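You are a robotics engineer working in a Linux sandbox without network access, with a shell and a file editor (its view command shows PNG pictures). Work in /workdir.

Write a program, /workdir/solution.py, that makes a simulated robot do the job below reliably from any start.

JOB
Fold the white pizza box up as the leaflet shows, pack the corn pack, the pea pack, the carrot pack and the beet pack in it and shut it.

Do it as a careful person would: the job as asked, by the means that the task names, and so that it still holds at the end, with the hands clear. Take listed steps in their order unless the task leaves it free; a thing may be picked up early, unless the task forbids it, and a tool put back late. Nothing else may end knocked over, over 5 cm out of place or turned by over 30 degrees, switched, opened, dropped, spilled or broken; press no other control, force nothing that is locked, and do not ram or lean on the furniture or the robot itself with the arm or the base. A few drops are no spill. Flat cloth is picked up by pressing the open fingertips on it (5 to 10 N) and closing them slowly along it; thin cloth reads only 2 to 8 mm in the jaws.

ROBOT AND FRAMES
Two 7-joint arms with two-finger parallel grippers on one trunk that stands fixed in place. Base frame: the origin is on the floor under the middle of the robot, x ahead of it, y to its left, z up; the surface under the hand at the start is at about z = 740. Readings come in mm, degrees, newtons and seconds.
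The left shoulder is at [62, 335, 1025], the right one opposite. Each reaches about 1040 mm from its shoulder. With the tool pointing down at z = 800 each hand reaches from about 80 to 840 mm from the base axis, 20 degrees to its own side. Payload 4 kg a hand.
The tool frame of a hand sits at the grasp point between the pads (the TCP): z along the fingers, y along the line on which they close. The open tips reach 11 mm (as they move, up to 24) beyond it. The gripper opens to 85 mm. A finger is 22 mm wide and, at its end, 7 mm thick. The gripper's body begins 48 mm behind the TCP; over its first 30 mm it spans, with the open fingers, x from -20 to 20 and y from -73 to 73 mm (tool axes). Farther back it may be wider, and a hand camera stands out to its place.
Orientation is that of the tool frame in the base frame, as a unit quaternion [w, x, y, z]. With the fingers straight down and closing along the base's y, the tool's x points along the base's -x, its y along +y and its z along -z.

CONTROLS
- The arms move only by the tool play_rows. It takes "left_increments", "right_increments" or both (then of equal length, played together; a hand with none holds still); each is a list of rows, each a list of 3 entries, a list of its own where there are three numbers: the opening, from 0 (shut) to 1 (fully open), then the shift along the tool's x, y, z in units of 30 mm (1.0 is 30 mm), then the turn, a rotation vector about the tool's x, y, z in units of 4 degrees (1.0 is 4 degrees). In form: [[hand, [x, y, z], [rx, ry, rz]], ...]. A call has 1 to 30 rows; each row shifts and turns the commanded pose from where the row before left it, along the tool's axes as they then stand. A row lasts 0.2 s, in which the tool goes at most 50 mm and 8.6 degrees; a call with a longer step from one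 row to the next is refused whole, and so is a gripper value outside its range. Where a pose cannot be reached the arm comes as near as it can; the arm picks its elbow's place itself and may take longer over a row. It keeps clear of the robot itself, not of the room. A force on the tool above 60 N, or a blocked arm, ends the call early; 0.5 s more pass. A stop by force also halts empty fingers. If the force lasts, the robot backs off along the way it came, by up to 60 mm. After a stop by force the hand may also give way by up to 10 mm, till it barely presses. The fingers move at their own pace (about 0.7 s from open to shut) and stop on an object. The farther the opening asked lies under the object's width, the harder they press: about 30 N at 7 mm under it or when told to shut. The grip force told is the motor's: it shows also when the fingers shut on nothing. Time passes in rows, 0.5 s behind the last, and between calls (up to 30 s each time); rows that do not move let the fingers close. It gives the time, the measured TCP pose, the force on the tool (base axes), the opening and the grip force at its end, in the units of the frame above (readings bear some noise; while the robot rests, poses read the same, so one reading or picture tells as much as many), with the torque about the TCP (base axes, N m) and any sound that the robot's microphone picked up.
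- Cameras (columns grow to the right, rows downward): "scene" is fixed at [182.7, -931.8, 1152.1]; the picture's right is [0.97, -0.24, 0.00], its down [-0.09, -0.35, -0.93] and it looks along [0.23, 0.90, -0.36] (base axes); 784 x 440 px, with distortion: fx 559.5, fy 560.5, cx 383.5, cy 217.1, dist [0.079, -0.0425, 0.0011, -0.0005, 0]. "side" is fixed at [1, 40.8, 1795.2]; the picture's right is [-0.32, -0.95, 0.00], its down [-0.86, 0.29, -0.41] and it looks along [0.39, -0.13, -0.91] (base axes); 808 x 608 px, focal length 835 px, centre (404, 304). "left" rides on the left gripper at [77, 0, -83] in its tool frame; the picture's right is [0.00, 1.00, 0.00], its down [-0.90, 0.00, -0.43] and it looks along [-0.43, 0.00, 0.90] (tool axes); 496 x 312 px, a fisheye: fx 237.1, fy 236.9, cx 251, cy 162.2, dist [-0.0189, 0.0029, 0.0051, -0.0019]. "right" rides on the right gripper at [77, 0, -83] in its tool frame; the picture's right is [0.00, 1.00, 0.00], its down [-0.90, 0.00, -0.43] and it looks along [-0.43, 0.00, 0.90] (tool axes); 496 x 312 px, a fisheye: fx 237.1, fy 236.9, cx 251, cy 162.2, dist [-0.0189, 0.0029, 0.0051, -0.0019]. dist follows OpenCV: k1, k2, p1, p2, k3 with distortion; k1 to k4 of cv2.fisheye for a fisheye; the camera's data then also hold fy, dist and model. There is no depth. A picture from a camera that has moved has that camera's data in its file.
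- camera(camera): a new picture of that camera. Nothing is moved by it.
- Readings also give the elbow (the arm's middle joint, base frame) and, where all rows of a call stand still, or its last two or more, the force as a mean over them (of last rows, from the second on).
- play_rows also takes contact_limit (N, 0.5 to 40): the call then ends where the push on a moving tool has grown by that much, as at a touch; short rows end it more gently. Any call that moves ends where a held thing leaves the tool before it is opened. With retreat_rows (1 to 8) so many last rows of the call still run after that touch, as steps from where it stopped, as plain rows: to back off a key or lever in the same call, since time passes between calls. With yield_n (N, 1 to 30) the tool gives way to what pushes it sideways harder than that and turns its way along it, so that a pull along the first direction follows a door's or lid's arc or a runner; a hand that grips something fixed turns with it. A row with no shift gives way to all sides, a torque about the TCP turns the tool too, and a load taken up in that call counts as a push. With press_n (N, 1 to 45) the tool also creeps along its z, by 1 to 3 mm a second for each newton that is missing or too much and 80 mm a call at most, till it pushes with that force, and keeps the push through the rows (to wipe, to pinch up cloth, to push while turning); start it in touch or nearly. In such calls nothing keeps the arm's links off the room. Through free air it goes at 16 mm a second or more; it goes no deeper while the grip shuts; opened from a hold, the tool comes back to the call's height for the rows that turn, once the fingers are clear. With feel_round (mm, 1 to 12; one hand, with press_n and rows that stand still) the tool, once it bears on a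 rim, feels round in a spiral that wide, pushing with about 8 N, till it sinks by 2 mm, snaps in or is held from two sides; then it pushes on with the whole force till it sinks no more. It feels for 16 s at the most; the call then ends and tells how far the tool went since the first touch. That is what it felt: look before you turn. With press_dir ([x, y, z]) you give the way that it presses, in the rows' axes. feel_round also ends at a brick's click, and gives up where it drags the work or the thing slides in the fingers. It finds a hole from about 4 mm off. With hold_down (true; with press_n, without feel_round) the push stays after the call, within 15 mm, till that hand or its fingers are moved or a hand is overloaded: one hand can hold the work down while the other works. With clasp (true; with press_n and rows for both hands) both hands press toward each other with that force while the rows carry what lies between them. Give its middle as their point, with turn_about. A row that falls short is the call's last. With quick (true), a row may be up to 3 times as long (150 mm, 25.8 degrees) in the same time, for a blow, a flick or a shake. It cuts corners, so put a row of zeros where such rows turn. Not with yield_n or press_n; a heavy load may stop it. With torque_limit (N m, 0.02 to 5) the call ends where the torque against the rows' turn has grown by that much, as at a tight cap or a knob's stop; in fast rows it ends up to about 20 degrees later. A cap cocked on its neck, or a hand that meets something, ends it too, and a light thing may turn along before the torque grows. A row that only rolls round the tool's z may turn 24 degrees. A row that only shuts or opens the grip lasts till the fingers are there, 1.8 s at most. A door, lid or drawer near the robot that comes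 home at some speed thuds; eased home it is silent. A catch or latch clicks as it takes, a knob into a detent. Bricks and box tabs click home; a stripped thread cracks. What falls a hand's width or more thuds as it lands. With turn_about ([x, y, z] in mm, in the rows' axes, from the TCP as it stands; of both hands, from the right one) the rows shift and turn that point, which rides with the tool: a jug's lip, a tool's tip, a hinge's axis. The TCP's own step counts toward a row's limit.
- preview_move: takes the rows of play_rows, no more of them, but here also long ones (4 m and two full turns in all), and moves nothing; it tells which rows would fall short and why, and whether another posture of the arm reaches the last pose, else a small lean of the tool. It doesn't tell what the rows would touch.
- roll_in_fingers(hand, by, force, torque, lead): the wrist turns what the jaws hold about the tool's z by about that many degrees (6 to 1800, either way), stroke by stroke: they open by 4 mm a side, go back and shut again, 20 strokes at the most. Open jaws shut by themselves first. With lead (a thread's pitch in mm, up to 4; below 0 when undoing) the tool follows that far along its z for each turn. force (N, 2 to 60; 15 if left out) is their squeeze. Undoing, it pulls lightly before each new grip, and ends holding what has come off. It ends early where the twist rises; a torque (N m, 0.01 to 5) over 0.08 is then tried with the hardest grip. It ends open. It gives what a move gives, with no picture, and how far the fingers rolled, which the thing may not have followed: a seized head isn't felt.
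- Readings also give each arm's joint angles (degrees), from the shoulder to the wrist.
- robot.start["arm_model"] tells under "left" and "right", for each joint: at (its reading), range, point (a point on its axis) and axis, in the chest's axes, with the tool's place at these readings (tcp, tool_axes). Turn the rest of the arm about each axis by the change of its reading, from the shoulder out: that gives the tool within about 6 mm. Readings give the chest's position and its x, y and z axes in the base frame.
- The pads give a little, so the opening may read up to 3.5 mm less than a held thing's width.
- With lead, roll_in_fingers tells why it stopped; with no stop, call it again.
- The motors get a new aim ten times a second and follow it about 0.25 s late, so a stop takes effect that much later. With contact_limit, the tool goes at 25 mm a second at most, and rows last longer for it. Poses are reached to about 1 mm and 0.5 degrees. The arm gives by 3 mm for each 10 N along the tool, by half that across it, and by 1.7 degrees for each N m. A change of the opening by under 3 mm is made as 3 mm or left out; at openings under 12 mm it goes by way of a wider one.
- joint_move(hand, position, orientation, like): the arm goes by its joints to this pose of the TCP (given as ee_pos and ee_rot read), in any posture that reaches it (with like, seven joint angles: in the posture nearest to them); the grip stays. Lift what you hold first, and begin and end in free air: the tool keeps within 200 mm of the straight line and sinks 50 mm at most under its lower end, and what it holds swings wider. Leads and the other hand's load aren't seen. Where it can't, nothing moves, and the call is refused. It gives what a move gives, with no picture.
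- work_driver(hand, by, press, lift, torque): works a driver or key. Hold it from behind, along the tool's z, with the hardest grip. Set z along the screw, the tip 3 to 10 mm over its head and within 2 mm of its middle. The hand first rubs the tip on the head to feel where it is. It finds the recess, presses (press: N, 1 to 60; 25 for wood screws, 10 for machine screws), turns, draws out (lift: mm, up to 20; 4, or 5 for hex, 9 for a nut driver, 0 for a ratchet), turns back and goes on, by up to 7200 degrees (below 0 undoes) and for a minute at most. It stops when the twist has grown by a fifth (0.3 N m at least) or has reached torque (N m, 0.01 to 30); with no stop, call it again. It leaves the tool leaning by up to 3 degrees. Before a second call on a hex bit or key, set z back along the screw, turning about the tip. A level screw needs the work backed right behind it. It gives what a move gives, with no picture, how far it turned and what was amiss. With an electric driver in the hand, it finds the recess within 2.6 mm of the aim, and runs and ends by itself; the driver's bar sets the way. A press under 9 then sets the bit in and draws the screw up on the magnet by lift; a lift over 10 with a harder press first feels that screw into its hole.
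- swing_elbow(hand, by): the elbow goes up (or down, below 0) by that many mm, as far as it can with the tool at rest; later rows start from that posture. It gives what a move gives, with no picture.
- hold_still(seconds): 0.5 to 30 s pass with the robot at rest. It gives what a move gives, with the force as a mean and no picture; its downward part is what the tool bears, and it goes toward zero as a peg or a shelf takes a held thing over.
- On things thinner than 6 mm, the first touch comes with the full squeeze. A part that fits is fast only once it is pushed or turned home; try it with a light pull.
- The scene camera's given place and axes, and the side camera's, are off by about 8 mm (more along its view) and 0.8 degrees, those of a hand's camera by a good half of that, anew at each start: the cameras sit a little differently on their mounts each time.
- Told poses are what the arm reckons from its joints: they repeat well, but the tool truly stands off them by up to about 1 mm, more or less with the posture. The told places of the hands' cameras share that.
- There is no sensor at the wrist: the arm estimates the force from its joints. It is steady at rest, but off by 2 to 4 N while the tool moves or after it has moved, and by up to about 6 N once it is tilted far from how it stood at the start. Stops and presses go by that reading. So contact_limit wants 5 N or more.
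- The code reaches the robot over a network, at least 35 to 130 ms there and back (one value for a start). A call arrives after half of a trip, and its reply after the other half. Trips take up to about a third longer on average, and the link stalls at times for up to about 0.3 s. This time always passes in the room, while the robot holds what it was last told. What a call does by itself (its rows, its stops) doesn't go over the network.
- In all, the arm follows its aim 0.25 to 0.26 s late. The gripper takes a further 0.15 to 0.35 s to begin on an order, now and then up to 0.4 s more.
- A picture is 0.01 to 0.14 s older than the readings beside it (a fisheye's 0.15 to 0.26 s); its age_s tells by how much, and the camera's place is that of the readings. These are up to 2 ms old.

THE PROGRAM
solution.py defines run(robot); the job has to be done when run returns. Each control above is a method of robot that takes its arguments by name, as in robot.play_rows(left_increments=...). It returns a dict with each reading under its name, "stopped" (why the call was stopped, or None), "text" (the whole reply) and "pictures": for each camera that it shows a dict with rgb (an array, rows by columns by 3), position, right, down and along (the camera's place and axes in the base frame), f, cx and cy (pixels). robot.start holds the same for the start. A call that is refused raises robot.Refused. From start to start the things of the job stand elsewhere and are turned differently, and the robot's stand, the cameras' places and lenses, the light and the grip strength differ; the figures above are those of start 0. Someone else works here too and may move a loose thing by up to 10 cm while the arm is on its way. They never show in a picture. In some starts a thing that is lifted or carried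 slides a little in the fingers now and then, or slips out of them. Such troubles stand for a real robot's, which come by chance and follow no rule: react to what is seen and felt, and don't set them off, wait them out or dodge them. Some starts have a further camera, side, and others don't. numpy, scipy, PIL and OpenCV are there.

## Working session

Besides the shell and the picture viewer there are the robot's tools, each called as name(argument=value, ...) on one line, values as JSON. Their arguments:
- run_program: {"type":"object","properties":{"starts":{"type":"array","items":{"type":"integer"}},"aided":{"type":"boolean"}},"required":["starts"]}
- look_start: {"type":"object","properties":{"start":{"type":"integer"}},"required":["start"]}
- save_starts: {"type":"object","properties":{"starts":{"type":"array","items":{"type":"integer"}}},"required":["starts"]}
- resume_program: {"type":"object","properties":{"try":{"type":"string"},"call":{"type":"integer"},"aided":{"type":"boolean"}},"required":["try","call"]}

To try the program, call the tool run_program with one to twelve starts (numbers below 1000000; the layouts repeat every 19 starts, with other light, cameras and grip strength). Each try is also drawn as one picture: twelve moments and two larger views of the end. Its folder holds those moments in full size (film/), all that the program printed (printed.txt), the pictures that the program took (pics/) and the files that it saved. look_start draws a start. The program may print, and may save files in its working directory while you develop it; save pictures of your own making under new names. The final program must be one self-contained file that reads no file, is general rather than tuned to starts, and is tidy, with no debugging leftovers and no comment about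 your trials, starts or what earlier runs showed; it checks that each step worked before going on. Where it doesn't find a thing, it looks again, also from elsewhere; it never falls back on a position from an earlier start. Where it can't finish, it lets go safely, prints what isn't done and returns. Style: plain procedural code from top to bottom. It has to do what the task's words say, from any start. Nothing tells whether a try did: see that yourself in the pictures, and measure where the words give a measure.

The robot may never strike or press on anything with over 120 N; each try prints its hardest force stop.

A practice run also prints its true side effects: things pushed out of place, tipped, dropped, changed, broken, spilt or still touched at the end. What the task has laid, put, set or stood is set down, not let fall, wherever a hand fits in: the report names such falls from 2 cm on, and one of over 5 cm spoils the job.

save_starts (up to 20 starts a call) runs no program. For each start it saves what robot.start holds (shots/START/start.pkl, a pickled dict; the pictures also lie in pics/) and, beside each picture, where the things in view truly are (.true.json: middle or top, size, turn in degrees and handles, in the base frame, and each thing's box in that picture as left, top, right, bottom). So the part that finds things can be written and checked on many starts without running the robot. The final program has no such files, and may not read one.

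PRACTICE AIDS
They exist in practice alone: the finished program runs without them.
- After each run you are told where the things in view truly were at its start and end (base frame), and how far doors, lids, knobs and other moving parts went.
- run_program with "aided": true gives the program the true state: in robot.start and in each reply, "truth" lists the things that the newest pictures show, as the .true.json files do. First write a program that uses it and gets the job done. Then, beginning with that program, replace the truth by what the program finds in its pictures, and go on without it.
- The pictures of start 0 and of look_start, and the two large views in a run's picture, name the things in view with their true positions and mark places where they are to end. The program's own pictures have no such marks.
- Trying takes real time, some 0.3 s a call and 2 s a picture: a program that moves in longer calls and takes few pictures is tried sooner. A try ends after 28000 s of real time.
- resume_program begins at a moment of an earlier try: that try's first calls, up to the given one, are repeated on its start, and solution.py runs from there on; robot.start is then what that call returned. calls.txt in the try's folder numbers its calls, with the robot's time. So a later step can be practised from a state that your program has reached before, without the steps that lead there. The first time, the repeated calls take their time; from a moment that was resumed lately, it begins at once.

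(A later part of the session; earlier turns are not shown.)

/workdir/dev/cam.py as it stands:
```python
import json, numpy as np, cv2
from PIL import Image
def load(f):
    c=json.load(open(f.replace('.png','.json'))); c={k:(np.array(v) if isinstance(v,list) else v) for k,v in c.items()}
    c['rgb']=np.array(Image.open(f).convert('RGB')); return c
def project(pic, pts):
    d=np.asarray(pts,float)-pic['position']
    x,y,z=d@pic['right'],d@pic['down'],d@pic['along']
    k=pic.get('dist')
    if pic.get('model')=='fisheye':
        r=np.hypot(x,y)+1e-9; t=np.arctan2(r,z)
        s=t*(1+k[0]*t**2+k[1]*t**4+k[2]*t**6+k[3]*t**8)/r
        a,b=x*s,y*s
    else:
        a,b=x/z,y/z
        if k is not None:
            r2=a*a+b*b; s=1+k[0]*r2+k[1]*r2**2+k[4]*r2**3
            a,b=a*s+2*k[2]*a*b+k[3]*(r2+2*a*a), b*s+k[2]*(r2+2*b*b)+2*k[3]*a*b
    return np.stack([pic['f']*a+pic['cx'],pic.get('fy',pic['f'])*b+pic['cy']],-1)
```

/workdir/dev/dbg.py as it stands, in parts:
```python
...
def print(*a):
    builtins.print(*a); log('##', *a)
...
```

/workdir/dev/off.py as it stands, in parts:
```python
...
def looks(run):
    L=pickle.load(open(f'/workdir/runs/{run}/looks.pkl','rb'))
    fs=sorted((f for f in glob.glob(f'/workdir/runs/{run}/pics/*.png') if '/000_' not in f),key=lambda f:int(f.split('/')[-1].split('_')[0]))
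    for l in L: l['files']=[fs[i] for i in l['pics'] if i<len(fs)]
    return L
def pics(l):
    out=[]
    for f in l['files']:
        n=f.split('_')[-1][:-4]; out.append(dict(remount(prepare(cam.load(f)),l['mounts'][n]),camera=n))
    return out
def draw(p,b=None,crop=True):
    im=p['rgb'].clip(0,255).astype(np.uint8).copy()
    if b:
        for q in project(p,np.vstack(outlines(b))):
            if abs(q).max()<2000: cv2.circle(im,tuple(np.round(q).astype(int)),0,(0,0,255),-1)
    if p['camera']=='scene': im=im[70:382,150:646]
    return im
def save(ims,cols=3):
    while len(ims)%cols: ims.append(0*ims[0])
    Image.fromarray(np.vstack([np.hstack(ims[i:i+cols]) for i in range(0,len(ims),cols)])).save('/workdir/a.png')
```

run_program(starts=[210,211,212,213,214,215,216,217,218])

```text
start 210: the program ran to its end; ended at 899 s after 549 calls; force stops 0; side effects: none; picture: runs/069_start210/film.png
truly, at the start (base frame, mm): white pizza box middle [394.0, -195.0, 741.0], turned 175.0 degrees; corn pack middle [384.0, 171.0, 753.0], turned 55.0 degrees; white pizza box inside top [394.0, -197.0, 743.0], turned 175.0 degrees; pea pack middle [433.0, 232.0, 753.0], turned 50.0 degrees; carrot pack middle [309.0, 230.0, 753.0], turned 48.0 degrees; beet pack middle [358.0, 291.0, 753.0], turned 54.0 degrees; white pizza box wall top middle [407.0, -56.0, 741.0], turned to -0.0 degrees (shut 90.0, open 0.0); white pizza box front wall middle [405.0, -84.0, 741.0], turned to -0.0 degrees (shut 90.0, open 0.0); white pizza box left front ear middle [511.0, -93.0, 741.0], turned to -0.0 degrees (shut 90.0, open 0.0); white pizza box inner wall middle [410.0, -28.0, 741.0], turned to 0.0 degrees (shut 90.0, open 0.0); white pizza box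 left side middle [500.0, -205.0, 741.0], turned to -0.0 degrees (shut 90.0, open 0.0); white pizza box right front ear middle [299.0, -73.0, 741.0], turned to -0.0 degrees (shut 90.0, open 0.0); box folding leaflet middle [699.0, -208.0, 873.0], turned -73.0 degrees; white pizza box right side middle [288.0, -185.0, 741.0], turned to -0.0 degrees (shut 90.0, open 0.0); white pizza box back wall middle [384.0, -307.0, 741.0], turned to -0.0 degrees (shut 90.0, open 0.0); white pizza box left back ear middle [490.0, -316.0, 741.0], turned to 0.0 degrees (shut 90.0, open 0.0)
truly, at the end (base frame, mm): white pizza box middle [424.0, -36.0, 741.0], turned 179.0 degrees; corn pack middle [389.0, -70.0, 752.0], turned 90.0 degrees; white pizza box inside top [424.0, -38.0, 743.0], turned 179.0 degrees; pea pack middle [457.0, -70.0, 752.0], turned 90.0 degrees; carrot pack middle [391.0, -6.0, 752.0], turned 90.0 degrees; beet pack middle [457.0, -6.0, 752.0], turned 89.0 degrees; white pizza box wall top middle [425.0, 48.0, 792.0], turned to 88.9 degrees (shut 90.0, open 0.0); white pizza box lid middle [424.0, -43.0, 789.0], turned to 94.0 degrees (shut 90.0, open 0.0); white pizza box inner wall middle [425.0, 44.0, 767.0], turned to 90.3 degrees (shut 90.0, open 0.0); white pizza box front wall middle [425.0, 51.0, 767.0], turned to 89.4 degrees (shut 90.0, open 0.0); white pizza box lid flap middle [425.0, 39.0, 766.0], turned to 85.7 degrees (shut 90.0, open 0.0); white pizza box right front ear middle [373.0, 48.0, 767.0], turned to 89.6 degrees (shut 90.0, open 0.0); white pizza box left front ear middle [478.0, 47.0, 767.0], turned to 89.6 degrees (shut 90.0, open 0.0); white pizza box right lid wing middle [349.0, -39.0, 770.0], turned to 94.9 degrees (shut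 90.0, open 0.0); white pizza box right side middle [343.0, -35.0, 767.0], turned to 89.7 degrees (shut 90.0, open 0.0); white pizza box left lid wing middle [499.0, -41.0, 770.0], turned to 96.5 degrees (shut 90.0, open 0.0)
truly, parts that move: white pizza box wall top turns from 90 (shut) to 0 (open) degrees: -0 at the start, -0 to 95.3 on the way, 88.9 at the end; white pizza box front wall turns from 90 (shut) to 0 (open) degrees: -0 at the start, -0 to 91.5 on the way, 89.4 at the end; white pizza box left front ear turns from 90 (shut) to 0 (open) degrees: -0 at the start, -14.2 to 157 on the way, 89.6 at the end; white pizza box inner wall turns from 90 (shut) to 0 (open) degrees: 0 at the start, 0 to 120.9 on the way, 90.3 at the end; white pizza box left side turns from 90 (shut) to 0 (open) degrees: -0 at the start, -0 to 141.4 on the way, 89.7 at the end; white pizza box right front ear turns from 90 (shut) to 0 (open) degrees: -0 at the start, -14.7 to 157.8 on the way, 89.6 at the end; white pizza box right side turns from 90 (shut) to 0 (open) degrees: -0 at the start, -0 to 141.6 on the way, 89.7 at the end; white pizza box back wall turns from 90 (shut) to 0 (open) degrees: -0 at the start, -1.9 to 90.6 on the way, 87.6 at the end
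Setback: the pea pack is not between the fingers
The box is folded, packed and shut.

start 211: the program ran to its end; ended at 1087 s after 670 calls; force stops 0; side effects: none; picture: runs/069_start211/film.png
truly, at the start (base frame, mm): white pizza box middle [448.0, -135.0, 741.0], turned 141.0 degrees; corn pack middle [497.0, 144.0, 753.0], turned 98.0 degrees; white pizza box inside top [447.0, -137.0, 743.0], turned 141.0 degrees; pea pack middle [490.0, 222.0, 753.0], turned 93.0 degrees; carrot pack middle [402.0, 136.0, 753.0], turned 91.0 degrees; beet pack middle [395.0, 214.0, 753.0], turned 97.0 degrees; pack tray middle [446.0, 179.0, 745.0], turned 95.0 degrees; white pizza box right side middle [365.0, -68.0, 741.0], turned to 0.0 degrees (shut 90.0, open 0.0); white pizza box back wall middle [378.0, -222.0, 741.0], turned to -0.0 degrees (shut 90.0, open 0.0); white pizza box left side middle [531.0, -202.0, 741.0], turned to -0.0 degrees (shut 90.0, open 0.0); white pizza box front wall middle [518.0, -48.0, 741.0], turned to -0.0 degrees (shut 90.0, open 0.0); white pizza box right back ear middle [295.0, -155.0, 741.0], turned to 0.0 degrees (shut 90.0, open 0.0); white pizza box wall top middle [536.0, -26.0, 741.0], turned to -0.0 degrees (shut 90.0, open 0.0); white pizza box left back ear middle [461.0, -289.0, 741.0], turned to 0.0 degrees (shut 90.0, open 0.0); white pizza box right front ear middle [436.0, 19.0, 741.0], turned to -0.0 degrees (shut 90.0, open 0.0); white pizza box left front ear middle [602.0, -115.0, 741.0], turned to -0.0 degrees (shut 90.0, open 0.0)
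truly, at the end (base frame, mm): white pizza box middle [420.0, -41.0, 741.0], turned 180.0 degrees; corn pack middle [385.0, -74.0, 752.0], turned 90.0 degrees; white pizza box inside top [420.0, -43.0, 743.0], turned 180.0 degrees; pea pack middle [452.0, -74.0, 752.0], turned 90.0 degrees; carrot pack middle [385.0, -11.0, 752.0], turned 90.0 degrees; beet pack middle [452.0, -11.0, 752.0], turned 91.0 degrees; white pizza box wall top middle [420.0, 42.0, 792.0], turned to 85.9 degrees (shut 90.0, open 0.0); white pizza box lid middle [420.0, -48.0, 789.0], turned to 94.1 degrees (shut 90.0, open 0.0); white pizza box inner wall middle [420.0, 38.0, 767.0], turned to 93.2 degrees (shut 90.0, open 0.0); white pizza box front wall middle [420.0, 46.0, 767.0], turned to 89.4 degrees (shut 90.0, open 0.0); white pizza box lid flap middle [420.0, 34.0, 766.0], turned to 85.6 degrees (shut 90.0, open 0.0); white pizza box right front ear middle [367.0, 42.0, 767.0], turned to 89.6 degrees (shut 90.0, open 0.0); white pizza box left front ear middle [472.0, 42.0, 767.0], turned to 89.6 degrees (shut 90.0, open 0.0); white pizza box right lid wing middle [345.0, -46.0, 770.0], turned to 96.0 degrees (shut 90.0, open 0.0); white pizza box right side middle [338.0, -41.0, 767.0], turned to 89.7 degrees (shut 90.0, open 0.0); white pizza box left lid wing middle [494.0, -46.0, 770.0], turned to 96.5 degrees (shut 90.0, open 0.0)
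truly, parts that move: white pizza box right side turns from 90 (shut) to 0 (open) degrees: 0 at the start, 0 to 141.4 on the way, 89.7 at the end; white pizza box back wall turns from 90 (shut) to 0 (open) degrees: -0 at the start, -1.2 to 90.6 on the way, 87.6 at the end; white pizza box left side turns from 90 (shut) to 0 (open) degrees: -0 at the start, -0 to 141.4 on the way, 89.7 at the end; white pizza box front wall turns from 90 (shut) to 0 (open) degrees: -0 at the start, -0 to 91.5 on the way, 89.4 at the end; white pizza box right back ear turns from 90 (shut) to 0 (open) degrees: 0 at the start, -14.3 to 157.8 on the way, 89.4 at the end; white pizza box wall top turns from 90 (shut) to 0 (open) degrees: -0 at the start, -0 to 95 on the way, 85.9 at the end; white pizza box left back ear turns from 90 (shut) to 0 (open) degrees: 0 at the start, -14.3 to 158.8 on the way, 89.4 at the end; white pizza box right front ear turns from 90 (shut) to 0 (open) degrees: -0 at the start, -14.3 to 155.9 on the way, 89.6 at the end
The box is folded, packed and shut.

start 212: the program ran to its end; ended at 884 s after 522 calls; force stops 0; side effects: none; picture: runs/069_start212/film.png
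truly, at the start (base frame, mm): white pizza box middle [442.0, -176.0, 741.0], turned -150.0 degrees; corn pack middle [370.0, 275.0, 753.0], turned -115.0 degrees; white pizza box inside top [442.0, -177.0, 743.0], turned -150.0 degrees; pea pack middle [333.0, 206.0, 753.0], turned -120.0 degrees; carrot pack middle [455.0, 230.0, 753.0], turned -122.0 degrees; beet pack middle [418.0, 161.0, 753.0], turned -116.0 degrees; white pizza box left side middle [534.0, -123.0, 741.0], turned to -0.0 degrees (shut 90.0, open 0.0); white pizza box left front ear middle [478.0, -25.0, 741.0], turned to -0.0 degrees (shut 90.0, open 0.0); box folding leaflet middle [750.0, -150.0, 873.0], turned -76.0 degrees; white pizza box left back ear middle [589.0, -219.0, 741.0], turned to 0.0 degrees (shut 90.0, open 0.0); white pizza box front wall middle [386.0, -79.0, 741.0], turned to -0.0 degrees (shut 90.0, open 0.0); white pizza box wall top middle [372.0, -54.0, 741.0], turned to -0.0 degrees (shut 90.0, open 0.0); white pizza box inner wall middle [358.0, -30.0, 741.0], turned to 0.0 degrees (shut 90.0, open 0.0); white pizza box back wall middle [497.0, -273.0, 741.0], turned to -0.0 degrees (shut 90.0, open 0.0); pack tray middle [394.0, 218.0, 745.0], turned -118.0 degrees; white pizza box right side middle [349.0, -229.0, 741.0], turned to -0.0 degrees (shut 90.0, open 0.0)
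truly, at the end (base frame, mm): white pizza box middle [423.0, -37.0, 741.0], turned 180.0 degrees; corn pack middle [391.0, -68.0, 752.0], turned -90.0 degrees; white pizza box inside top [423.0, -39.0, 743.0], turned 180.0 degrees; pea pack middle [458.0, -70.0, 752.0], turned -90.0 degrees; carrot pack middle [392.0, -6.0, 752.0], turned -91.0 degrees; beet pack middle [459.0, -7.0, 752.0], turned -90.0 degrees; white pizza box wall top middle [423.0, 46.0, 792.0], turned to 88.1 degrees (shut 90.0, open 0.0); white pizza box lid middle [423.0, -44.0, 789.0], turned to 94.2 degrees (shut 90.0, open 0.0); white pizza box inner wall middle [423.0, 43.0, 767.0], turned to 91.1 degrees (shut 90.0, open 0.0); white pizza box front wall middle [423.0, 50.0, 767.0], turned to 89.4 degrees (shut 90.0, open 0.0); white pizza box lid flap middle [423.0, 38.0, 766.0], turned to 85.6 degrees (shut 90.0, open 0.0); white pizza box right front ear middle [371.0, 46.0, 767.0], turned to 89.6 degrees (shut 90.0, open 0.0); white pizza box left front ear middle [475.0, 46.0, 767.0], turned to 89.6 degrees (shut 90.0, open 0.0); white pizza box right lid wing middle [347.0, -41.0, 769.0], turned to 94.5 degrees (shut 90.0, open 0.0); white pizza box right side middle [341.0, -37.0, 767.0], turned to 89.7 degrees (shut 90.0, open 0.0); white pizza box left lid wing middle [498.0, -42.0, 770.0], turned to 96.4 degrees (shut 90.0, open 0.0)
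truly, parts that move: white pizza box left side turns from 90 (shut) to 0 (open) degrees: -0 at the start, -0 to 141.3 on the way, 89.7 at the end; white pizza box left front ear turns from 90 (shut) to 0 (open) degrees: -0 at the start, -14.1 to 155.6 on the way, 89.6 at the end; white pizza box left back ear turns from 90 (shut) to 0 (open) degrees: 0 at the start, -14.1 to 157.8 on the way, 89.4 at the end; white pizza box front wall turns from 90 (shut) to 0 (open) degrees: -0 at the start, -0 to 91.7 on the way, 89.4 at the end; white pizza box wall top turns from 90 (shut) to 0 (open) degrees: -0 at the start, -0 to 95 on the way, 88.1 at the end; white pizza box inner wall turns from 90 (shut) to 0 (open) degrees: 0 at the start, 0 to 121.2 on the way, 91.1 at the end; white pizza box back wall turns from 90 (shut) to 0 (open) degrees: -0 at the start, -0.7 to 90.6 on the way, 87.6 at the end; white pizza box right side turns from 90 (shut) to 0 (open) degrees: -0 at the start, -0 to 141.1 on the way, 89.7 at the end
The box is folded, packed and shut.

start 213: the program ran to its end; ended at 922 s after 549 calls; force stops 0; side effects: none; picture: runs/069_start213/film.png
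truly, at the start (base frame, mm): white pizza box middle [426.0, -132.0, 741.0], turned -169.0 degrees; corn pack middle [408.0, 160.0, 753.0], turned 21.0 degrees; white pizza box inside top [426.0, -133.0, 743.0], turned -169.0 degrees; pea pack middle [482.0, 185.0, 753.0], turned 16.0 degrees; carrot pack middle [378.0, 252.0, 753.0], turned 14.0 degrees; beet pack middle [452.0, 276.0, 753.0], turned 20.0 degrees; white pizza box left side middle [530.0, -112.0, 741.0], turned to -0.0 degrees (shut 90.0, open 0.0); white pizza box left back ear middle [551.0, -221.0, 741.0], turned to 0.0 degrees (shut 90.0, open 0.0); box folding leaflet middle [732.0, -222.0, 873.0], turned -95.0 degrees; white pizza box back wall middle [447.0, -241.0, 741.0], turned to -0.0 degrees (shut 90.0, open 0.0); white pizza box left front ear middle [509.0, -1.0, 741.0], turned to -0.0 degrees (shut 90.0, open 0.0); white pizza box front wall middle [405.0, -22.0, 741.0], turned to -0.0 degrees (shut 90.0, open 0.0); pack tray middle [430.0, 218.0, 745.0], turned 18.0 degrees; white pizza box left lid wing middle [562.0, -331.0, 741.0], turned to 0.0 degrees (shut 90.0, open 0.0); white pizza box right side middle [321.0, -152.0, 741.0], turned to 0.0 degrees (shut 90.0, open 0.0); white pizza box wall top middle [399.0, 6.0, 741.0], turned to -0.0 degrees (shut 90.0, open 0.0)
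truly, at the end (base frame, mm): white pizza box middle [422.0, -41.0, 741.0], turned -179.0 degrees; corn pack middle [382.0, -75.0, 752.0], turned 93.0 degrees; white pizza box inside top [422.0, -43.0, 743.0], turned -179.0 degrees; pea pack middle [456.0, -73.0, 752.0], turned 91.0 degrees; carrot pack middle [386.0, -11.0, 752.0], turned 89.0 degrees; beet pack middle [455.0, -9.0, 752.0], turned 89.0 degrees; white pizza box wall top middle [421.0, 43.0, 792.0], turned to 86.2 degrees (shut 90.0, open 0.0); white pizza box lid middle [422.0, -48.0, 789.0], turned to 94.1 degrees (shut 90.0, open 0.0); white pizza box inner wall middle [421.0, 39.0, 767.0], turned to 93.0 degrees (shut 90.0, open 0.0); white pizza box front wall middle [421.0, 46.0, 767.0], turned to 89.4 degrees (shut 90.0, open 0.0); white pizza box lid flap middle [421.0, 34.0, 766.0], turned to 85.6 degrees (shut 90.0, open 0.0); white pizza box right front ear middle [368.0, 42.0, 767.0], turned to 89.6 degrees (shut 90.0, open 0.0); white pizza box left front ear middle [473.0, 43.0, 767.0], turned to 89.6 degrees (shut 90.0, open 0.0); white pizza box right lid wing middle [346.0, -46.0, 770.0], turned to 95.2 degrees (shut 90.0, open 0.0); white pizza box right side middle [340.0, -42.0, 767.0], turned to 89.7 degrees (shut 90.0, open 0.0); white pizza box left lid wing middle [497.0, -44.0, 770.0], turned to 95.6 degrees (shut 90.0, open 0.0)
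truly, parts that move: white pizza box left side turns from 90 (shut) to 0 (open) degrees: -0 at the start, -0 to 141.5 on the way, 89.7 at the end; white pizza box left back ear turns from 90 (shut) to 0 (open) degrees: 0 at the start, -14.5 to 157.6 on the way, 89.4 at the end; white pizza box back wall turns from 90 (shut) to 0 (open) degrees: -0 at the start, -1.1 to 90.6 on the way, 87.6 at the end; white pizza box left front ear turns from 90 (shut) to 0 (open) degrees: -0 at the start, -14.5 to 156 on the way, 89.6 at the end; white pizza box front wall turns from 90 (shut) to 0 (open) degrees: -0 at the start, -0 to 91.5 on the way, 89.4 at the end; white pizza box left lid wing turns from 90 (shut) to 0 (open) degrees: 0 at the start, 0 to 160.9 on the way, 95.6 at the end; white pizza box right side turns from 90 (shut) to 0 (open) degrees: 0 at the start, 0 to 141.8 on the way, 89.7 at the end; white pizza box wall top turns from 90 (shut) to 0 (open) degrees: -0 at the start, -0 to 95.1 on the way, 86.2 at the end
The box is folded, packed and shut.

start 214: the program ran to its end; ended at 903 s after 511 calls; force stops 0; side effects: none; picture: runs/069_start214/film.png
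truly, at the start (base frame, mm): white pizza box middle [419.0, -124.0, 741.0], turned -167.0 degrees; corn pack middle [320.0, 223.0, 753.0], turned -2.0 degrees; white pizza box inside top [419.0, -126.0, 743.0], turned -167.0 degrees; pea pack middle [397.0, 216.0, 753.0], turned -7.0 degrees; carrot pack middle [328.0, 318.0, 753.0], turned -9.0 degrees; beet pack middle [406.0, 312.0, 753.0], turned -3.0 degrees; white pizza box front wall middle [394.0, -15.0, 741.0], turned to -0.0 degrees (shut 90.0, open 0.0); white pizza box wall top middle [388.0, 13.0, 741.0], turned to -0.0 degrees (shut 90.0, open 0.0); white pizza box inner wall middle [382.0, 40.0, 741.0], turned to 0.0 degrees (shut 90.0, open 0.0); white pizza box right front ear middle [290.0, -38.0, 741.0], turned to -0.0 degrees (shut 90.0, open 0.0); white pizza box right side middle [315.0, -148.0, 741.0], turned to -0.0 degrees (shut 90.0, open 0.0); white pizza box left front ear middle [498.0, 9.0, 741.0], turned to -0.0 degrees (shut 90.0, open 0.0); pack tray middle [363.0, 267.0, 745.0], turned -5.0 degrees; white pizza box left side middle [523.0, -100.0, 741.0], turned to -0.0 degrees (shut 90.0, open 0.0); white pizza box back wall middle [444.0, -233.0, 741.0], turned to -0.0 degrees (shut 90.0, open 0.0); white pizza box right back ear middle [340.0, -256.0, 741.0], turned to 0.0 degrees (shut 90.0, open 0.0)
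truly, at the end (base frame, mm): white pizza box middle [423.0, -38.0, 741.0], turned 180.0 degrees; corn pack middle [390.0, -72.0, 752.0], turned -90.0 degrees; white pizza box inside top [423.0, -40.0, 743.0], turned 180.0 degrees; pea pack middle [458.0, -72.0, 752.0], turned -90.0 degrees; carrot pack middle [390.0, -9.0, 752.0], turned -90.0 degrees; beet pack middle [459.0, -8.0, 752.0], turned -91.0 degrees; white pizza box wall top middle [423.0, 45.0, 792.0], turned to 89.3 degrees (shut 90.0, open 0.0); white pizza box lid middle [423.0, -45.0, 789.0], turned to 94.1 degrees (shut 90.0, open 0.0); white pizza box inner wall middle [423.0, 41.0, 767.0], turned to 89.9 degrees (shut 90.0, open 0.0); white pizza box front wall middle [423.0, 48.0, 767.0], turned to 89.4 degrees (shut 90.0, open 0.0); white pizza box lid flap middle [423.0, 37.0, 766.0], turned to 85.7 degrees (shut 90.0, open 0.0); white pizza box right front ear middle [371.0, 45.0, 767.0], turned to 89.6 degrees (shut 90.0, open 0.0); white pizza box left front ear middle [475.0, 45.0, 767.0], turned to 89.6 degrees (shut 90.0, open 0.0); white pizza box right lid wing middle [348.0, -42.0, 770.0], turned to 95.4 degrees (shut 90.0, open 0.0); white pizza box right side middle [341.0, -38.0, 767.0], turned to 89.7 degrees (shut 90.0, open 0.0); white pizza box left lid wing middle [498.0, -43.0, 770.0], turned to 96.2 degrees (shut 90.0, open 0.0)
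truly, parts that move: white pizza box front wall turns from 90 (shut) to 0 (open) degrees: -0 at the start, -0 to 91.4 on the way, 89.4 at the end; white pizza box wall top turns from 90 (shut) to 0 (open) degrees: -0 at the start, -0 to 95.3 on the way, 89.3 at the end; white pizza box inner wall turns from 90 (shut) to 0 (open) degrees: 0 at the start, 0 to 120.3 on the way, 89.9 at the end; white pizza box right front ear turns from 90 (shut) to 0 (open) degrees: -0 at the start, -17.8 to 156 on the way, 89.6 at the end; white pizza box right side turns from 90 (shut) to 0 (open) degrees: -0 at the start, -0 to 142.5 on the way, 89.7 at the end; white pizza box left front ear turns from 90 (shut) to 0 (open) degrees: -0 at the start, -13.5 to 157 on the way, 89.6 at the end; white pizza box left side turns from 90 (shut) to 0 (open) degrees: -0 at the start, -0 to 141 on the way, 89.7 at the end; white pizza box back wall turns from 90 (shut) to 0 (open) degrees: -0 at the start, -1.3 to 90.5 on the way, 87.6 at the end
The box is folded, packed and shut.

start 215: the program ran to its end; ended at 866 s after 526 calls; force stops 0; side effects: none; picture: runs/069_start215/film.png
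truly, at the start (base frame, mm): white pizza box middle [337.0, -162.0, 741.0], turned 178.0 degrees; corn pack middle [379.0, 330.0, 753.0], turned -158.0 degrees; white pizza box inside top [337.0, -164.0, 743.0], turned 178.0 degrees; pea pack middle [305.0, 305.0, 753.0], turned -163.0 degrees; carrot pack middle [409.0, 239.0, 753.0], turned -165.0 degrees; beet pack middle [335.0, 214.0, 753.0], turned -159.0 degrees; white pizza box inner wall middle [344.0, 6.0, 741.0], turned to -0.0 degrees (shut 90.0, open 0.0); white pizza box wall top middle [343.0, -22.0, 741.0], turned to -0.0 degrees (shut 90.0, open 0.0); white pizza box front wall middle [342.0, -51.0, 741.0], turned to -0.0 degrees (shut 90.0, open 0.0); white pizza box left front ear middle [448.0, -54.0, 741.0], turned to -0.0 degrees (shut 90.0, open 0.0); white pizza box right front ear middle [235.0, -46.0, 741.0], turned to -0.0 degrees (shut 90.0, open 0.0); white pizza box left side middle [444.0, -167.0, 741.0], turned to -0.0 degrees (shut 90.0, open 0.0); pack tray middle [357.0, 272.0, 745.0], turned -161.0 degrees; white pizza box right side middle [230.0, -158.0, 741.0], turned to -0.0 degrees (shut 90.0, open 0.0); box folding leaflet middle [643.0, -182.0, 873.0], turned -85.0 degrees; white pizza box back wall middle [333.0, -274.0, 741.0], turned to -0.0 degrees (shut 90.0, open 0.0)
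truly, at the end (base frame, mm): white pizza box middle [415.0, -37.0, 741.0], turned 180.0 degrees; corn pack middle [383.0, -71.0, 752.0], turned -90.0 degrees; white pizza box inside top [415.0, -39.0, 743.0], turned 180.0 degrees; pea pack middle [452.0, -70.0, 752.0], turned -90.0 degrees; carrot pack middle [383.0, -7.0, 752.0], turned -90.0 degrees; beet pack middle [451.0, -7.0, 752.0], turned -91.0 degrees; white pizza box wall top middle [416.0, 46.0, 792.0], turned to 87.2 degrees (shut 90.0, open 0.0); white pizza box lid middle [415.0, -44.0, 789.0], turned to 93.9 degrees (shut 90.0, open 0.0); white pizza box inner wall middle [416.0, 42.0, 767.0], turned to 92.0 degrees (shut 90.0, open 0.0); white pizza box lid flap middle [416.0, 38.0, 767.0], turned to 85.9 degrees (shut 90.0, open 0.0); white pizza box front wall middle [416.0, 50.0, 767.0], turned to 89.4 degrees (shut 90.0, open 0.0); white pizza box right front ear middle [363.0, 46.0, 767.0], turned to 89.6 degrees (shut 90.0, open 0.0); white pizza box left front ear middle [468.0, 46.0, 767.0], turned to 89.6 degrees (shut 90.0, open 0.0); white pizza box right lid wing middle [340.0, -41.0, 770.0], turned to 95.5 degrees (shut 90.0, open 0.0); white pizza box right side middle [334.0, -37.0, 767.0], turned to 89.7 degrees (shut 90.0, open 0.0); white pizza box left lid wing middle [490.0, -42.0, 770.0], turned to 96.1 degrees (shut 90.0, open 0.0)
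truly, parts that move: white pizza box inner wall turns from 90 (shut) to 0 (open) degrees: -0 at the start, -0 to 119.8 on the way, 92 at the end; white pizza box wall top turns from 90 (shut) to 0 (open) degrees: -0 at the start, -0 to 95.3 on the way, 87.2 at the end; white pizza box front wall turns from 90 (shut) to 0 (open) degrees: -0 at the start, -0 to 91.6 on the way, 89.4 at the end; white pizza box left front ear turns from 90 (shut) to 0 (open) degrees: -0 at the start, -14.3 to 156.5 on the way, 89.6 at the end; white pizza box right front ear turns from 90 (shut) to 0 (open) degrees: -0 at the start, -14.1 to 156.9 on the way, 89.6 at the end; white pizza box left side turns from 90 (shut) to 0 (open) degrees: -0 at the start, -0 to 141.5 on the way, 89.7 at the end; white pizza box right side turns from 90 (shut) to 0 (open) degrees: -0 at the start, -0 to 141.4 on the way, 89.7 at the end; white pizza box back wall turns from 90 (shut) to 0 (open) degrees: -0 at the start, -1.8 to 90.6 on the way, 87.6 at the end
The box is folded, packed and shut.

start 216: the program ran to its end; ended at 867 s after 518 calls; force stops 0; side effects: none; picture: runs/069_start216/film.png
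truly, at the start (base frame, mm): white pizza box middle [341.0, -147.0, 741.0], turned -180.0 degrees; corn pack middle [390.0, 159.0, 753.0], turned 71.0 degrees; white pizza box inside top [341.0, -149.0, 743.0], turned -180.0 degrees; pea pack middle [419.0, 232.0, 753.0], turned 66.0 degrees; carrot pack middle [301.0, 195.0, 753.0], turned 64.0 degrees; beet pack middle [330.0, 267.0, 753.0], turned 70.0 degrees; white pizza box left front ear middle [447.0, -35.0, 741.0], turned to -0.0 degrees (shut 90.0, open 0.0); white pizza box left side middle [448.0, -147.0, 741.0], turned to -0.0 degrees (shut 90.0, open 0.0); pack tray middle [360.0, 213.0, 745.0], turned 68.0 degrees; white pizza box front wall middle [341.0, -36.0, 741.0], turned to -0.0 degrees (shut 90.0, open 0.0); white pizza box wall top middle [341.0, -7.0, 741.0], turned to -0.0 degrees (shut 90.0, open 0.0); white pizza box inner wall middle [341.0, 21.0, 741.0], turned to 0.0 degrees (shut 90.0, open 0.0); box folding leaflet middle [708.0, -167.0, 873.0], turned -110.0 degrees; white pizza box left back ear middle [448.0, -258.0, 741.0], turned to 0.0 degrees (shut 90.0, open 0.0); white pizza box back wall middle [341.0, -259.0, 741.0], turned to -0.0 degrees (shut 90.0, open 0.0); white pizza box right front ear middle [234.0, -35.0, 741.0], turned to -0.0 degrees (shut 90.0, open 0.0)
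truly, at the end (base frame, mm): white pizza box middle [420.0, -41.0, 741.0], turned -179.0 degrees; corn pack middle [386.0, -74.0, 752.0], turned 91.0 degrees; white pizza box inside top [420.0, -43.0, 743.0], turned -179.0 degrees; pea pack middle [452.0, -73.0, 752.0], turned 91.0 degrees; carrot pack middle [385.0, -11.0, 752.0], turned 91.0 degrees; beet pack middle [453.0, -9.0, 752.0], turned 92.0 degrees; white pizza box wall top middle [419.0, 42.0, 792.0], turned to 86.1 degrees (shut 90.0, open 0.0); white pizza box lid middle [421.0, -48.0, 789.0], turned to 94.3 degrees (shut 90.0, open 0.0); white pizza box inner wall middle [420.0, 39.0, 767.0], turned to 93.1 degrees (shut 90.0, open 0.0); white pizza box front wall middle [419.0, 46.0, 767.0], turned to 89.4 degrees (shut 90.0, open 0.0); white pizza box lid flap middle [420.0, 34.0, 765.0], turned to 85.4 degrees (shut 90.0, open 0.0); white pizza box right front ear middle [367.0, 42.0, 767.0], turned to 89.6 degrees (shut 90.0, open 0.0); white pizza box left front ear middle [472.0, 43.0, 767.0], turned to 89.6 degrees (shut 90.0, open 0.0); white pizza box right lid wing middle [345.0, -46.0, 769.0], turned to 95.2 degrees (shut 90.0, open 0.0); white pizza box right side middle [339.0, -42.0, 767.0], turned to 89.7 degrees (shut 90.0, open 0.0); white pizza box left lid wing middle [495.0, -45.0, 769.0], turned to 96.0 degrees (shut 90.0, open 0.0)
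truly, parts that move: white pizza box left front ear turns from 90 (shut) to 0 (open) degrees: -0 at the start, -14.8 to 156.2 on the way, 89.6 at the end; white pizza box left side turns from 90 (shut) to 0 (open) degrees: -0 at the start, -0 to 141.7 on the way, 89.7 at the end; white pizza box front wall turns from 90 (shut) to 0 (open) degrees: -0 at the start, -0 to 91.4 on the way, 89.4 at the end; white pizza box wall top turns from 90 (shut) to 0 (open) degrees: -0 at the start, -0 to 95 on the way, 86.1 at the end; white pizza box inner wall turns from 90 (shut) to 0 (open) degrees: 0 at the start, 0 to 121.3 on the way, 93.1 at the end; white pizza box left back ear turns from 90 (shut) to 0 (open) degrees: 0 at the start, -14.8 to 157 on the way, 89.4 at the end; white pizza box back wall turns from 90 (shut) to 0 (open) degrees: -0 at the start, -0.5 to 90.6 on the way, 87.6 at the end; white pizza box right front ear turns from 90 (shut) to 0 (open) degrees: -0 at the start, -14.9 to 156.5 on the way, 89.6 at the end
The box is folded, packed and shut.

start 217: the program ran to its end; ended at 1062 s after 632 calls; force stops 0; side effects: none; picture: runs/069_start217/film.png
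truly, at the start (base frame, mm): white pizza box middle [462.0, -112.0, 741.0], turned 147.0 degrees; corn pack middle [445.0, 175.0, 753.0], turned 7.0 degrees; white pizza box inside top [461.0, -113.0, 743.0], turned 147.0 degrees; pea pack middle [523.0, 181.0, 753.0], turned 2.0 degrees; carrot pack middle [438.0, 271.0, 753.0], turned 0.0 degrees; beet pack middle [516.0, 277.0, 753.0], turned 6.0 degrees; white pizza box front wall middle [522.0, -18.0, 741.0], turned to -0.0 degrees (shut 90.0, open 0.0); white pizza box right side middle [372.0, -54.0, 741.0], turned to 0.0 degrees (shut 90.0, open 0.0); white pizza box right front ear middle [433.0, 41.0, 741.0], turned to -0.0 degrees (shut 90.0, open 0.0); white pizza box wall top middle [538.0, 6.0, 741.0], turned to -0.0 degrees (shut 90.0, open 0.0); white pizza box inner wall middle [553.0, 30.0, 741.0], turned to 0.0 degrees (shut 90.0, open 0.0); white pizza box left side middle [551.0, -169.0, 741.0], turned to -0.0 degrees (shut 90.0, open 0.0); white pizza box back wall middle [401.0, -205.0, 741.0], turned to -0.0 degrees (shut 90.0, open 0.0); white pizza box left front ear middle [612.0, -75.0, 741.0], turned to -0.0 degrees (shut 90.0, open 0.0); white pizza box right back ear middle [312.0, -147.0, 741.0], turned to 0.0 degrees (shut 90.0, open 0.0); white pizza box left back ear middle [491.0, -263.0, 741.0], turned to 0.0 degrees (shut 90.0, open 0.0)
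truly, at the end (base frame, mm): white pizza box middle [420.0, -42.0, 741.0], turned -179.0 degrees; corn pack middle [385.0, -76.0, 752.0], turned 91.0 degrees; white pizza box inside top [420.0, -44.0, 743.0], turned -179.0 degrees; pea pack middle [455.0, -75.0, 752.0], turned 91.0 degrees; carrot pack middle [386.0, -12.0, 752.0], turned 91.0 degrees; beet pack middle [454.0, -11.0, 752.0], turned 90.0 degrees; white pizza box wall top middle [419.0, 41.0, 792.0], turned to 87.9 degrees (shut 90.0, open 0.0); white pizza box lid middle [420.0, -49.0, 789.0], turned to 94.1 degrees (shut 90.0, open 0.0); white pizza box inner wall middle [419.0, 38.0, 767.0], turned to 91.3 degrees (shut 90.0, open 0.0); white pizza box front wall middle [419.0, 45.0, 767.0], turned to 89.4 degrees (shut 90.0, open 0.0); white pizza box lid flap middle [419.0, 33.0, 766.0], turned to 85.7 degrees (shut 90.0, open 0.0); white pizza box right front ear middle [367.0, 41.0, 767.0], turned to 89.6 degrees (shut 90.0, open 0.0); white pizza box left front ear middle [472.0, 42.0, 767.0], turned to 89.6 degrees (shut 90.0, open 0.0); white pizza box right lid wing middle [345.0, -47.0, 770.0], turned to 96.0 degrees (shut 90.0, open 0.0); white pizza box right side middle [338.0, -43.0, 767.0], turned to 89.7 degrees (shut 90.0, open 0.0); white pizza box left lid wing middle [495.0, -46.0, 770.0], turned to 96.3 degrees (shut 90.0, open 0.0)
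truly, parts that move: white pizza box front wall turns from 90 (shut) to 0 (open) degrees: -0 at the start, -0 to 91.8 on the way, 89.4 at the end; white pizza box right side turns from 90 (shut) to 0 (open) degrees: 0 at the start, 0 to 141.6 on the way, 89.7 at the end; white pizza box right front ear turns from 90 (shut) to 0 (open) degrees: -0 at the start, -14.7 to 156.3 on the way, 89.6 at the end; white pizza box wall top turns from 90 (shut) to 0 (open) degrees: -0 at the start, -0 to 95.3 on the way, 87.9 at the end; white pizza box inner wall turns from 90 (shut) to 0 (open) degrees: 0 at the start, 0 to 121.1 on the way, 91.3 at the end; white pizza box left side turns from 90 (shut) to 0 (open) degrees: -0 at the start, -0 to 140.1 on the way, 89.7 at the end; white pizza box back wall turns from 90 (shut) to 0 (open) degrees: -0 at the start, -1.7 to 90.6 on the way, 87.6 at the end; white pizza box left front ear turns from 90 (shut) to 0 (open) degrees: -0 at the start, -11.5 to 157.3 on the way, 89.6 at the end
The box is folded, packed and shut.

start 218: the program ran to its end; ended at 887 s after 530 calls; force stops 0; side effects: none; picture: runs/069_start218/film.png
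truly, at the start (base frame, mm): white pizza box middle [350.0, -94.0, 741.0], turned -165.0 degrees; corn pack middle [276.0, 314.0, 753.0], turned -86.0 degrees; white pizza box inside top [351.0, -96.0, 743.0], turned -165.0 degrees; pea pack middle [277.0, 236.0, 753.0], turned -91.0 degrees; carrot pack middle [372.0, 315.0, 753.0], turned -93.0 degrees; beet pack middle [373.0, 237.0, 753.0], turned -87.0 degrees; white pizza box front wall middle [321.0, 14.0, 741.0], turned to -0.0 degrees (shut 90.0, open 0.0); white pizza box left front ear middle [424.0, 42.0, 741.0], turned to -0.0 degrees (shut 90.0, open 0.0); white pizza box wall top middle [314.0, 41.0, 741.0], turned to -0.0 degrees (shut 90.0, open 0.0); white pizza box inner wall middle [306.0, 68.0, 741.0], turned to 0.0 degrees (shut 90.0, open 0.0); white pizza box left side middle [453.0, -66.0, 741.0], turned to -0.0 degrees (shut 90.0, open 0.0); white pizza box right front ear middle [218.0, -13.0, 741.0], turned to -0.0 degrees (shut 90.0, open 0.0); pack tray middle [324.0, 276.0, 745.0], turned -89.0 degrees; white pizza box right side middle [247.0, -122.0, 741.0], turned to -0.0 degrees (shut 90.0, open 0.0); white pizza box back wall middle [380.0, -202.0, 741.0], turned to -0.0 degrees (shut 90.0, open 0.0); white pizza box left back ear middle [482.0, -174.0, 741.0], turned to 0.0 degrees (shut 90.0, open 0.0)
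truly, at the end (base frame, mm): white pizza box middle [424.0, -36.0, 741.0], turned -180.0 degrees; corn pack middle [393.0, -69.0, 752.0], turned -89.0 degrees; white pizza box inside top [424.0, -38.0, 743.0], turned -180.0 degrees; pea pack middle [460.0, -69.0, 752.0], turned -89.0 degrees; carrot pack middle [393.0, -7.0, 752.0], turned -90.0 degrees; beet pack middle [460.0, -5.0, 752.0], turned -90.0 degrees; white pizza box wall top middle [423.0, 48.0, 792.0], turned to 87.7 degrees (shut 90.0, open 0.0); white pizza box lid middle [424.0, -43.0, 789.0], turned to 94.3 degrees (shut 90.0, open 0.0); white pizza box inner wall middle [423.0, 44.0, 767.0], turned to 91.5 degrees (shut 90.0, open 0.0); white pizza box front wall middle [423.0, 51.0, 767.0], turned to 89.4 degrees (shut 90.0, open 0.0); white pizza box lid flap middle [423.0, 39.0, 766.0], turned to 85.5 degrees (shut 90.0, open 0.0); white pizza box right front ear middle [371.0, 47.0, 767.0], turned to 89.6 degrees (shut 90.0, open 0.0); white pizza box left front ear middle [476.0, 48.0, 767.0], turned to 89.6 degrees (shut 90.0, open 0.0); white pizza box right lid wing middle [349.0, -41.0, 769.0], turned to 96.2 degrees (shut 90.0, open 0.0); white pizza box right side middle [342.0, -37.0, 767.0], turned to 89.7 degrees (shut 90.0, open 0.0); white pizza box left lid wing middle [499.0, -40.0, 769.0], turned to 96.7 degrees (shut 90.0, open 0.0)
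truly, parts that move: white pizza box front wall turns from 90 (shut) to 0 (open) degrees: -0 at the start, -0 to 91.7 on the way, 89.4 at the end; white pizza box left front ear turns from 90 (shut) to 0 (open) degrees: -0 at the start, -13.9 to 156.7 on the way, 89.6 at the end; white pizza box wall top turns from 90 (shut) to 0 (open) degrees: -0 at the start, -0 to 95 on the way, 87.7 at the end; white pizza box inner wall turns from 90 (shut) to 0 (open) degrees: 0 at the start, 0 to 121.2 on the way, 91.5 at the end; white pizza box left side turns from 90 (shut) to 0 (open) degrees: -0 at the start, -0 to 141.2 on the way, 89.7 at the end; white pizza box right front ear turns from 90 (shut) to 0 (open) degrees: -0 at the start, -13.8 to 155.3 on the way, 89.6 at the end; white pizza box right side turns from 90 (shut) to 0 (open) degrees: -0 at the start, -0 to 141.2 on the way, 89.7 at the end; white pizza box back wall turns from 90 (shut) to 0 (open) degrees: -0 at the start, -0 to 90.6 on the way, 87.6 at the end
The box is folded, packed and shut.
```

```bash
cd /workdir && cp solution.py dev/sol_069_dev.py; ./ru 069
```

```text
210 drags 4 elbow 0 tabcalls 18 LID ['88'] | 
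211 drags 14 elbow 391 tabcalls 11 LID ['104'] NS:-1,1,84 | L2 mv33.7; corn None; corn None; beet None
212 drags 4 elbow 0 tabcalls 11 LID ['105'] | L2 mv32.7
213 drags 6 elbow 0 tabcalls 11 LID ['158'] | L2 mv27.0; corn None; pea None
214 drags 3 elbow 450 tabcalls 16 LID ['94'] | corn 0.51; pea 0.61; carrot 0.60; beet 0.51
215 drags 4 elbow 0 tabcalls 16 LID ['105'] | pea None
216 drags 4 elbow 0 tabcalls 12 LID ['96'] | 
217 drags 12 elbow 0 tabcalls 18 LID ['93'] | L2 mv35.3
218 drags 4 elbow 0 tabcalls 13 LID ['106'] | L2 mv25.2; corn None; corn None; corn 0.61
force outliers: hold:22R 57@213(med 40) roll_inner_wall:11L 23@217(med 6)
```

```bash
cd /workdir && grep -B7 'Setback' runs/069_start210/log.txt | cut -c1-120; grep -A14 'Setback' runs/069_start210/log.txt | grep PACK; for s in 213 214 215 218; do echo $s $(grep PACK runs/069_start$s/log.txt | awk '{print $3,$5,$6,"|"}'); done; grep -h 'ELBOW' runs/069_start214/log.txt | cut -c1-100; grep -h -B2 -A1 'hold:22 R.*,5[0-9] ' runs/069_start213/log.txt | cut -c1-100
python3 - <<'E'
exec(open('/workdir/dev/off.py').read())
ims=[]
for r,ix in (('069_start213',(0,1,4)),('069_start214',(1,4,10))):
    L=[l for l in looks(r) if l['kind']=='pack']
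    ims+=[draw(pics(L[i])[-1]) for i in ix]
save(ims,3)
for r in sorted(glob.glob('/workdir/runs/069*')+glob.glob('/workdir/runs/058*')):
    l=looks(r.split('/')[-1])[-1]; print(r[-3:],[round(l['after'][k]) for k in ('back wall','lid','flap')],end=' ')
E
```

```text
  PACK 52 pea pack 433.2,231.2/51 s0.87 None 
444 724s carry_in:9 L tip -6,-272,57 F 1,-1,1 w65.9  
445 727s carry_in:10 L tip -7,-272,22 F -0,-1,3 w66.4  STOP stopped in row 10 (left hand): the force on the tool changed
446 728s carry_in:9 L tip -4,-272,53 F 0,-1,1 w54.0  
447 730s carry_in:10 L tip -6,-272,22 F 1,-2,3 w54.4  STOP stopped in row 9 (left hand): the force on the tool changed b
448 732s carry_in:13 L tip -6,-272,22 F 1,-0,5 w43.7  
449 733s carry_in:15 L tip -6,-272,24 F 0,-1,0 w54.4  
## Setback: the pea pack is not between the fingers
  PACK 54 pea pack 408.0,228.3/48 s0.82 None 
  PACK 55 pea pack 407.5,227.8/50 s0.88 None 
213 corn 409.1,158.8/22 s0.79 | corn None None | corn 383.3,-74.2/274 s0.85 | pea None None | pea 479.5,183.3/17 s0.83 | pea 479.3,183.9/17 s0.85 | pea 457.2,-73.5/271 s0.86 | carrot 378.1,250.6/15 s0.78 | carrot 377.4,250.5/13 s0.83 | carrot 387.1,-14.2/269 s0.87 | beet 452.1,275.0/20 s0.85 | beet 451.9,275.7/19 s0.87 | beet 456.3,-13.3/270 s0.82 | beet 383.3,-77.6/275 s0.84 | beet 457.2,-76.1/270 s0.86 | beet 386.8,-14.4/269 s0.88 | beet 456.9,-13.3/269 s0.84 |
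214 corn 320.4,220.6/-2 s0.77 | corn 321.1,220.6/-1 s0.51 | corn 388.9,-72.2/271 s0.86 | pea 398.3,213.9/174 s0.79 | pea 399.0,214.5/173 s0.61 | pea 456.5,-71.9/269 s0.85 | carrot 331.8,316.3/173 s0.78 | carrot 329.7,316.7/171 s0.60 | carrot 387.9,-12.1/270 s0.87 | beet 406.5,310.0/-3 s0.84 | beet 407.2,310.0/-2 s0.51 | beet 457.0,-11.7/269 s0.85 | beet 388.6,-75.2/271 s0.86 | beet 456.4,-75.9/269 s0.86 | beet 388.4,-13.1/270 s0.87 | beet 457.0,-11.7/269 s0.84 |
215 corn 377.8,332.2/22 s0.79 | corn 378.7,331.8/23 s0.86 | corn 380.9,-73.0/272 s0.84 | pea None None | pea 304.1,307.2/16 s0.81 | pea 304.1,307.2/17 s0.87 | pea 449.2,-74.5/269 s0.84 | carrot 408.8,240.5/14 s0.86 | carrot 408.6,241.2/15 s0.89 | carrot 381.3,-12.5/270 s0.84 | beet 334.6,215.7/20 s0.87 | beet 334.6,215.7/20 s0.87 | beet 449.2,-12.7/269 s0.83 | beet 380.5,-76.7/270 s0.86 | beet 449.8,-76.8/269 s0.86 | beet 381.9,-12.4/271 s0.86 | beet 449.2,-12.6/269 s0.82 |
218 corn None None | corn None None | corn 272.8,315.1/94 s0.73 | corn 273.6,313.8/94 s0.61 | corn 389.9,-73.3/272 s0.86 | pea 274.8,236.0/89 s0.82 | pea 274.8,236.0/89 s0.73 | pea 457.4,-73.0/269 s0.84 | carrot 370.1,315.5/87 s0.81 | carrot 370.1,314.8/87 s0.75 | carrot 389.7,-13.9/271 s0.87 | beet 370.7,236.4/94 s0.84 | beet 370.7,236.4/93 s0.80 | beet 457.4,-12.5/270 s0.85 | beet 389.6,-76.9/272 s0.86 | beet 456.8,-76.3/270 s0.83 | beet 389.6,-14.0/271 s0.86 | beet 457.6,-12.1/270 s0.83 |
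1 1s overview:5 L tip -30,-391,301 F 1,-0,1 w85.2 ELBOW 450  
2 2s overview:5 R tip 46,-87,275 F -0,0,-0 w85.2 ELBOW 450  
3 9s overview:8 R tip 13,235,270 F -2,-1,1 w85.2 q 5,-1,12,114,-1,55,7 ELBOW 450  
320 501s hold:19 R tip -15,270,13 F 1,-1,-3 w0.0  
321 502s hold:21 R tip -15,270,7 F 5,0,11 w0.0  
322 504s hold:22 R tip -15,270,6 F 13,1,55 w0.0  
323 504s hold:22 R tip -15,270,6 F 11,0,46 w0.0  Traceback (most recent call last):
  File "<stdin>", line 8, in <module>
KeyError: 'after'
```

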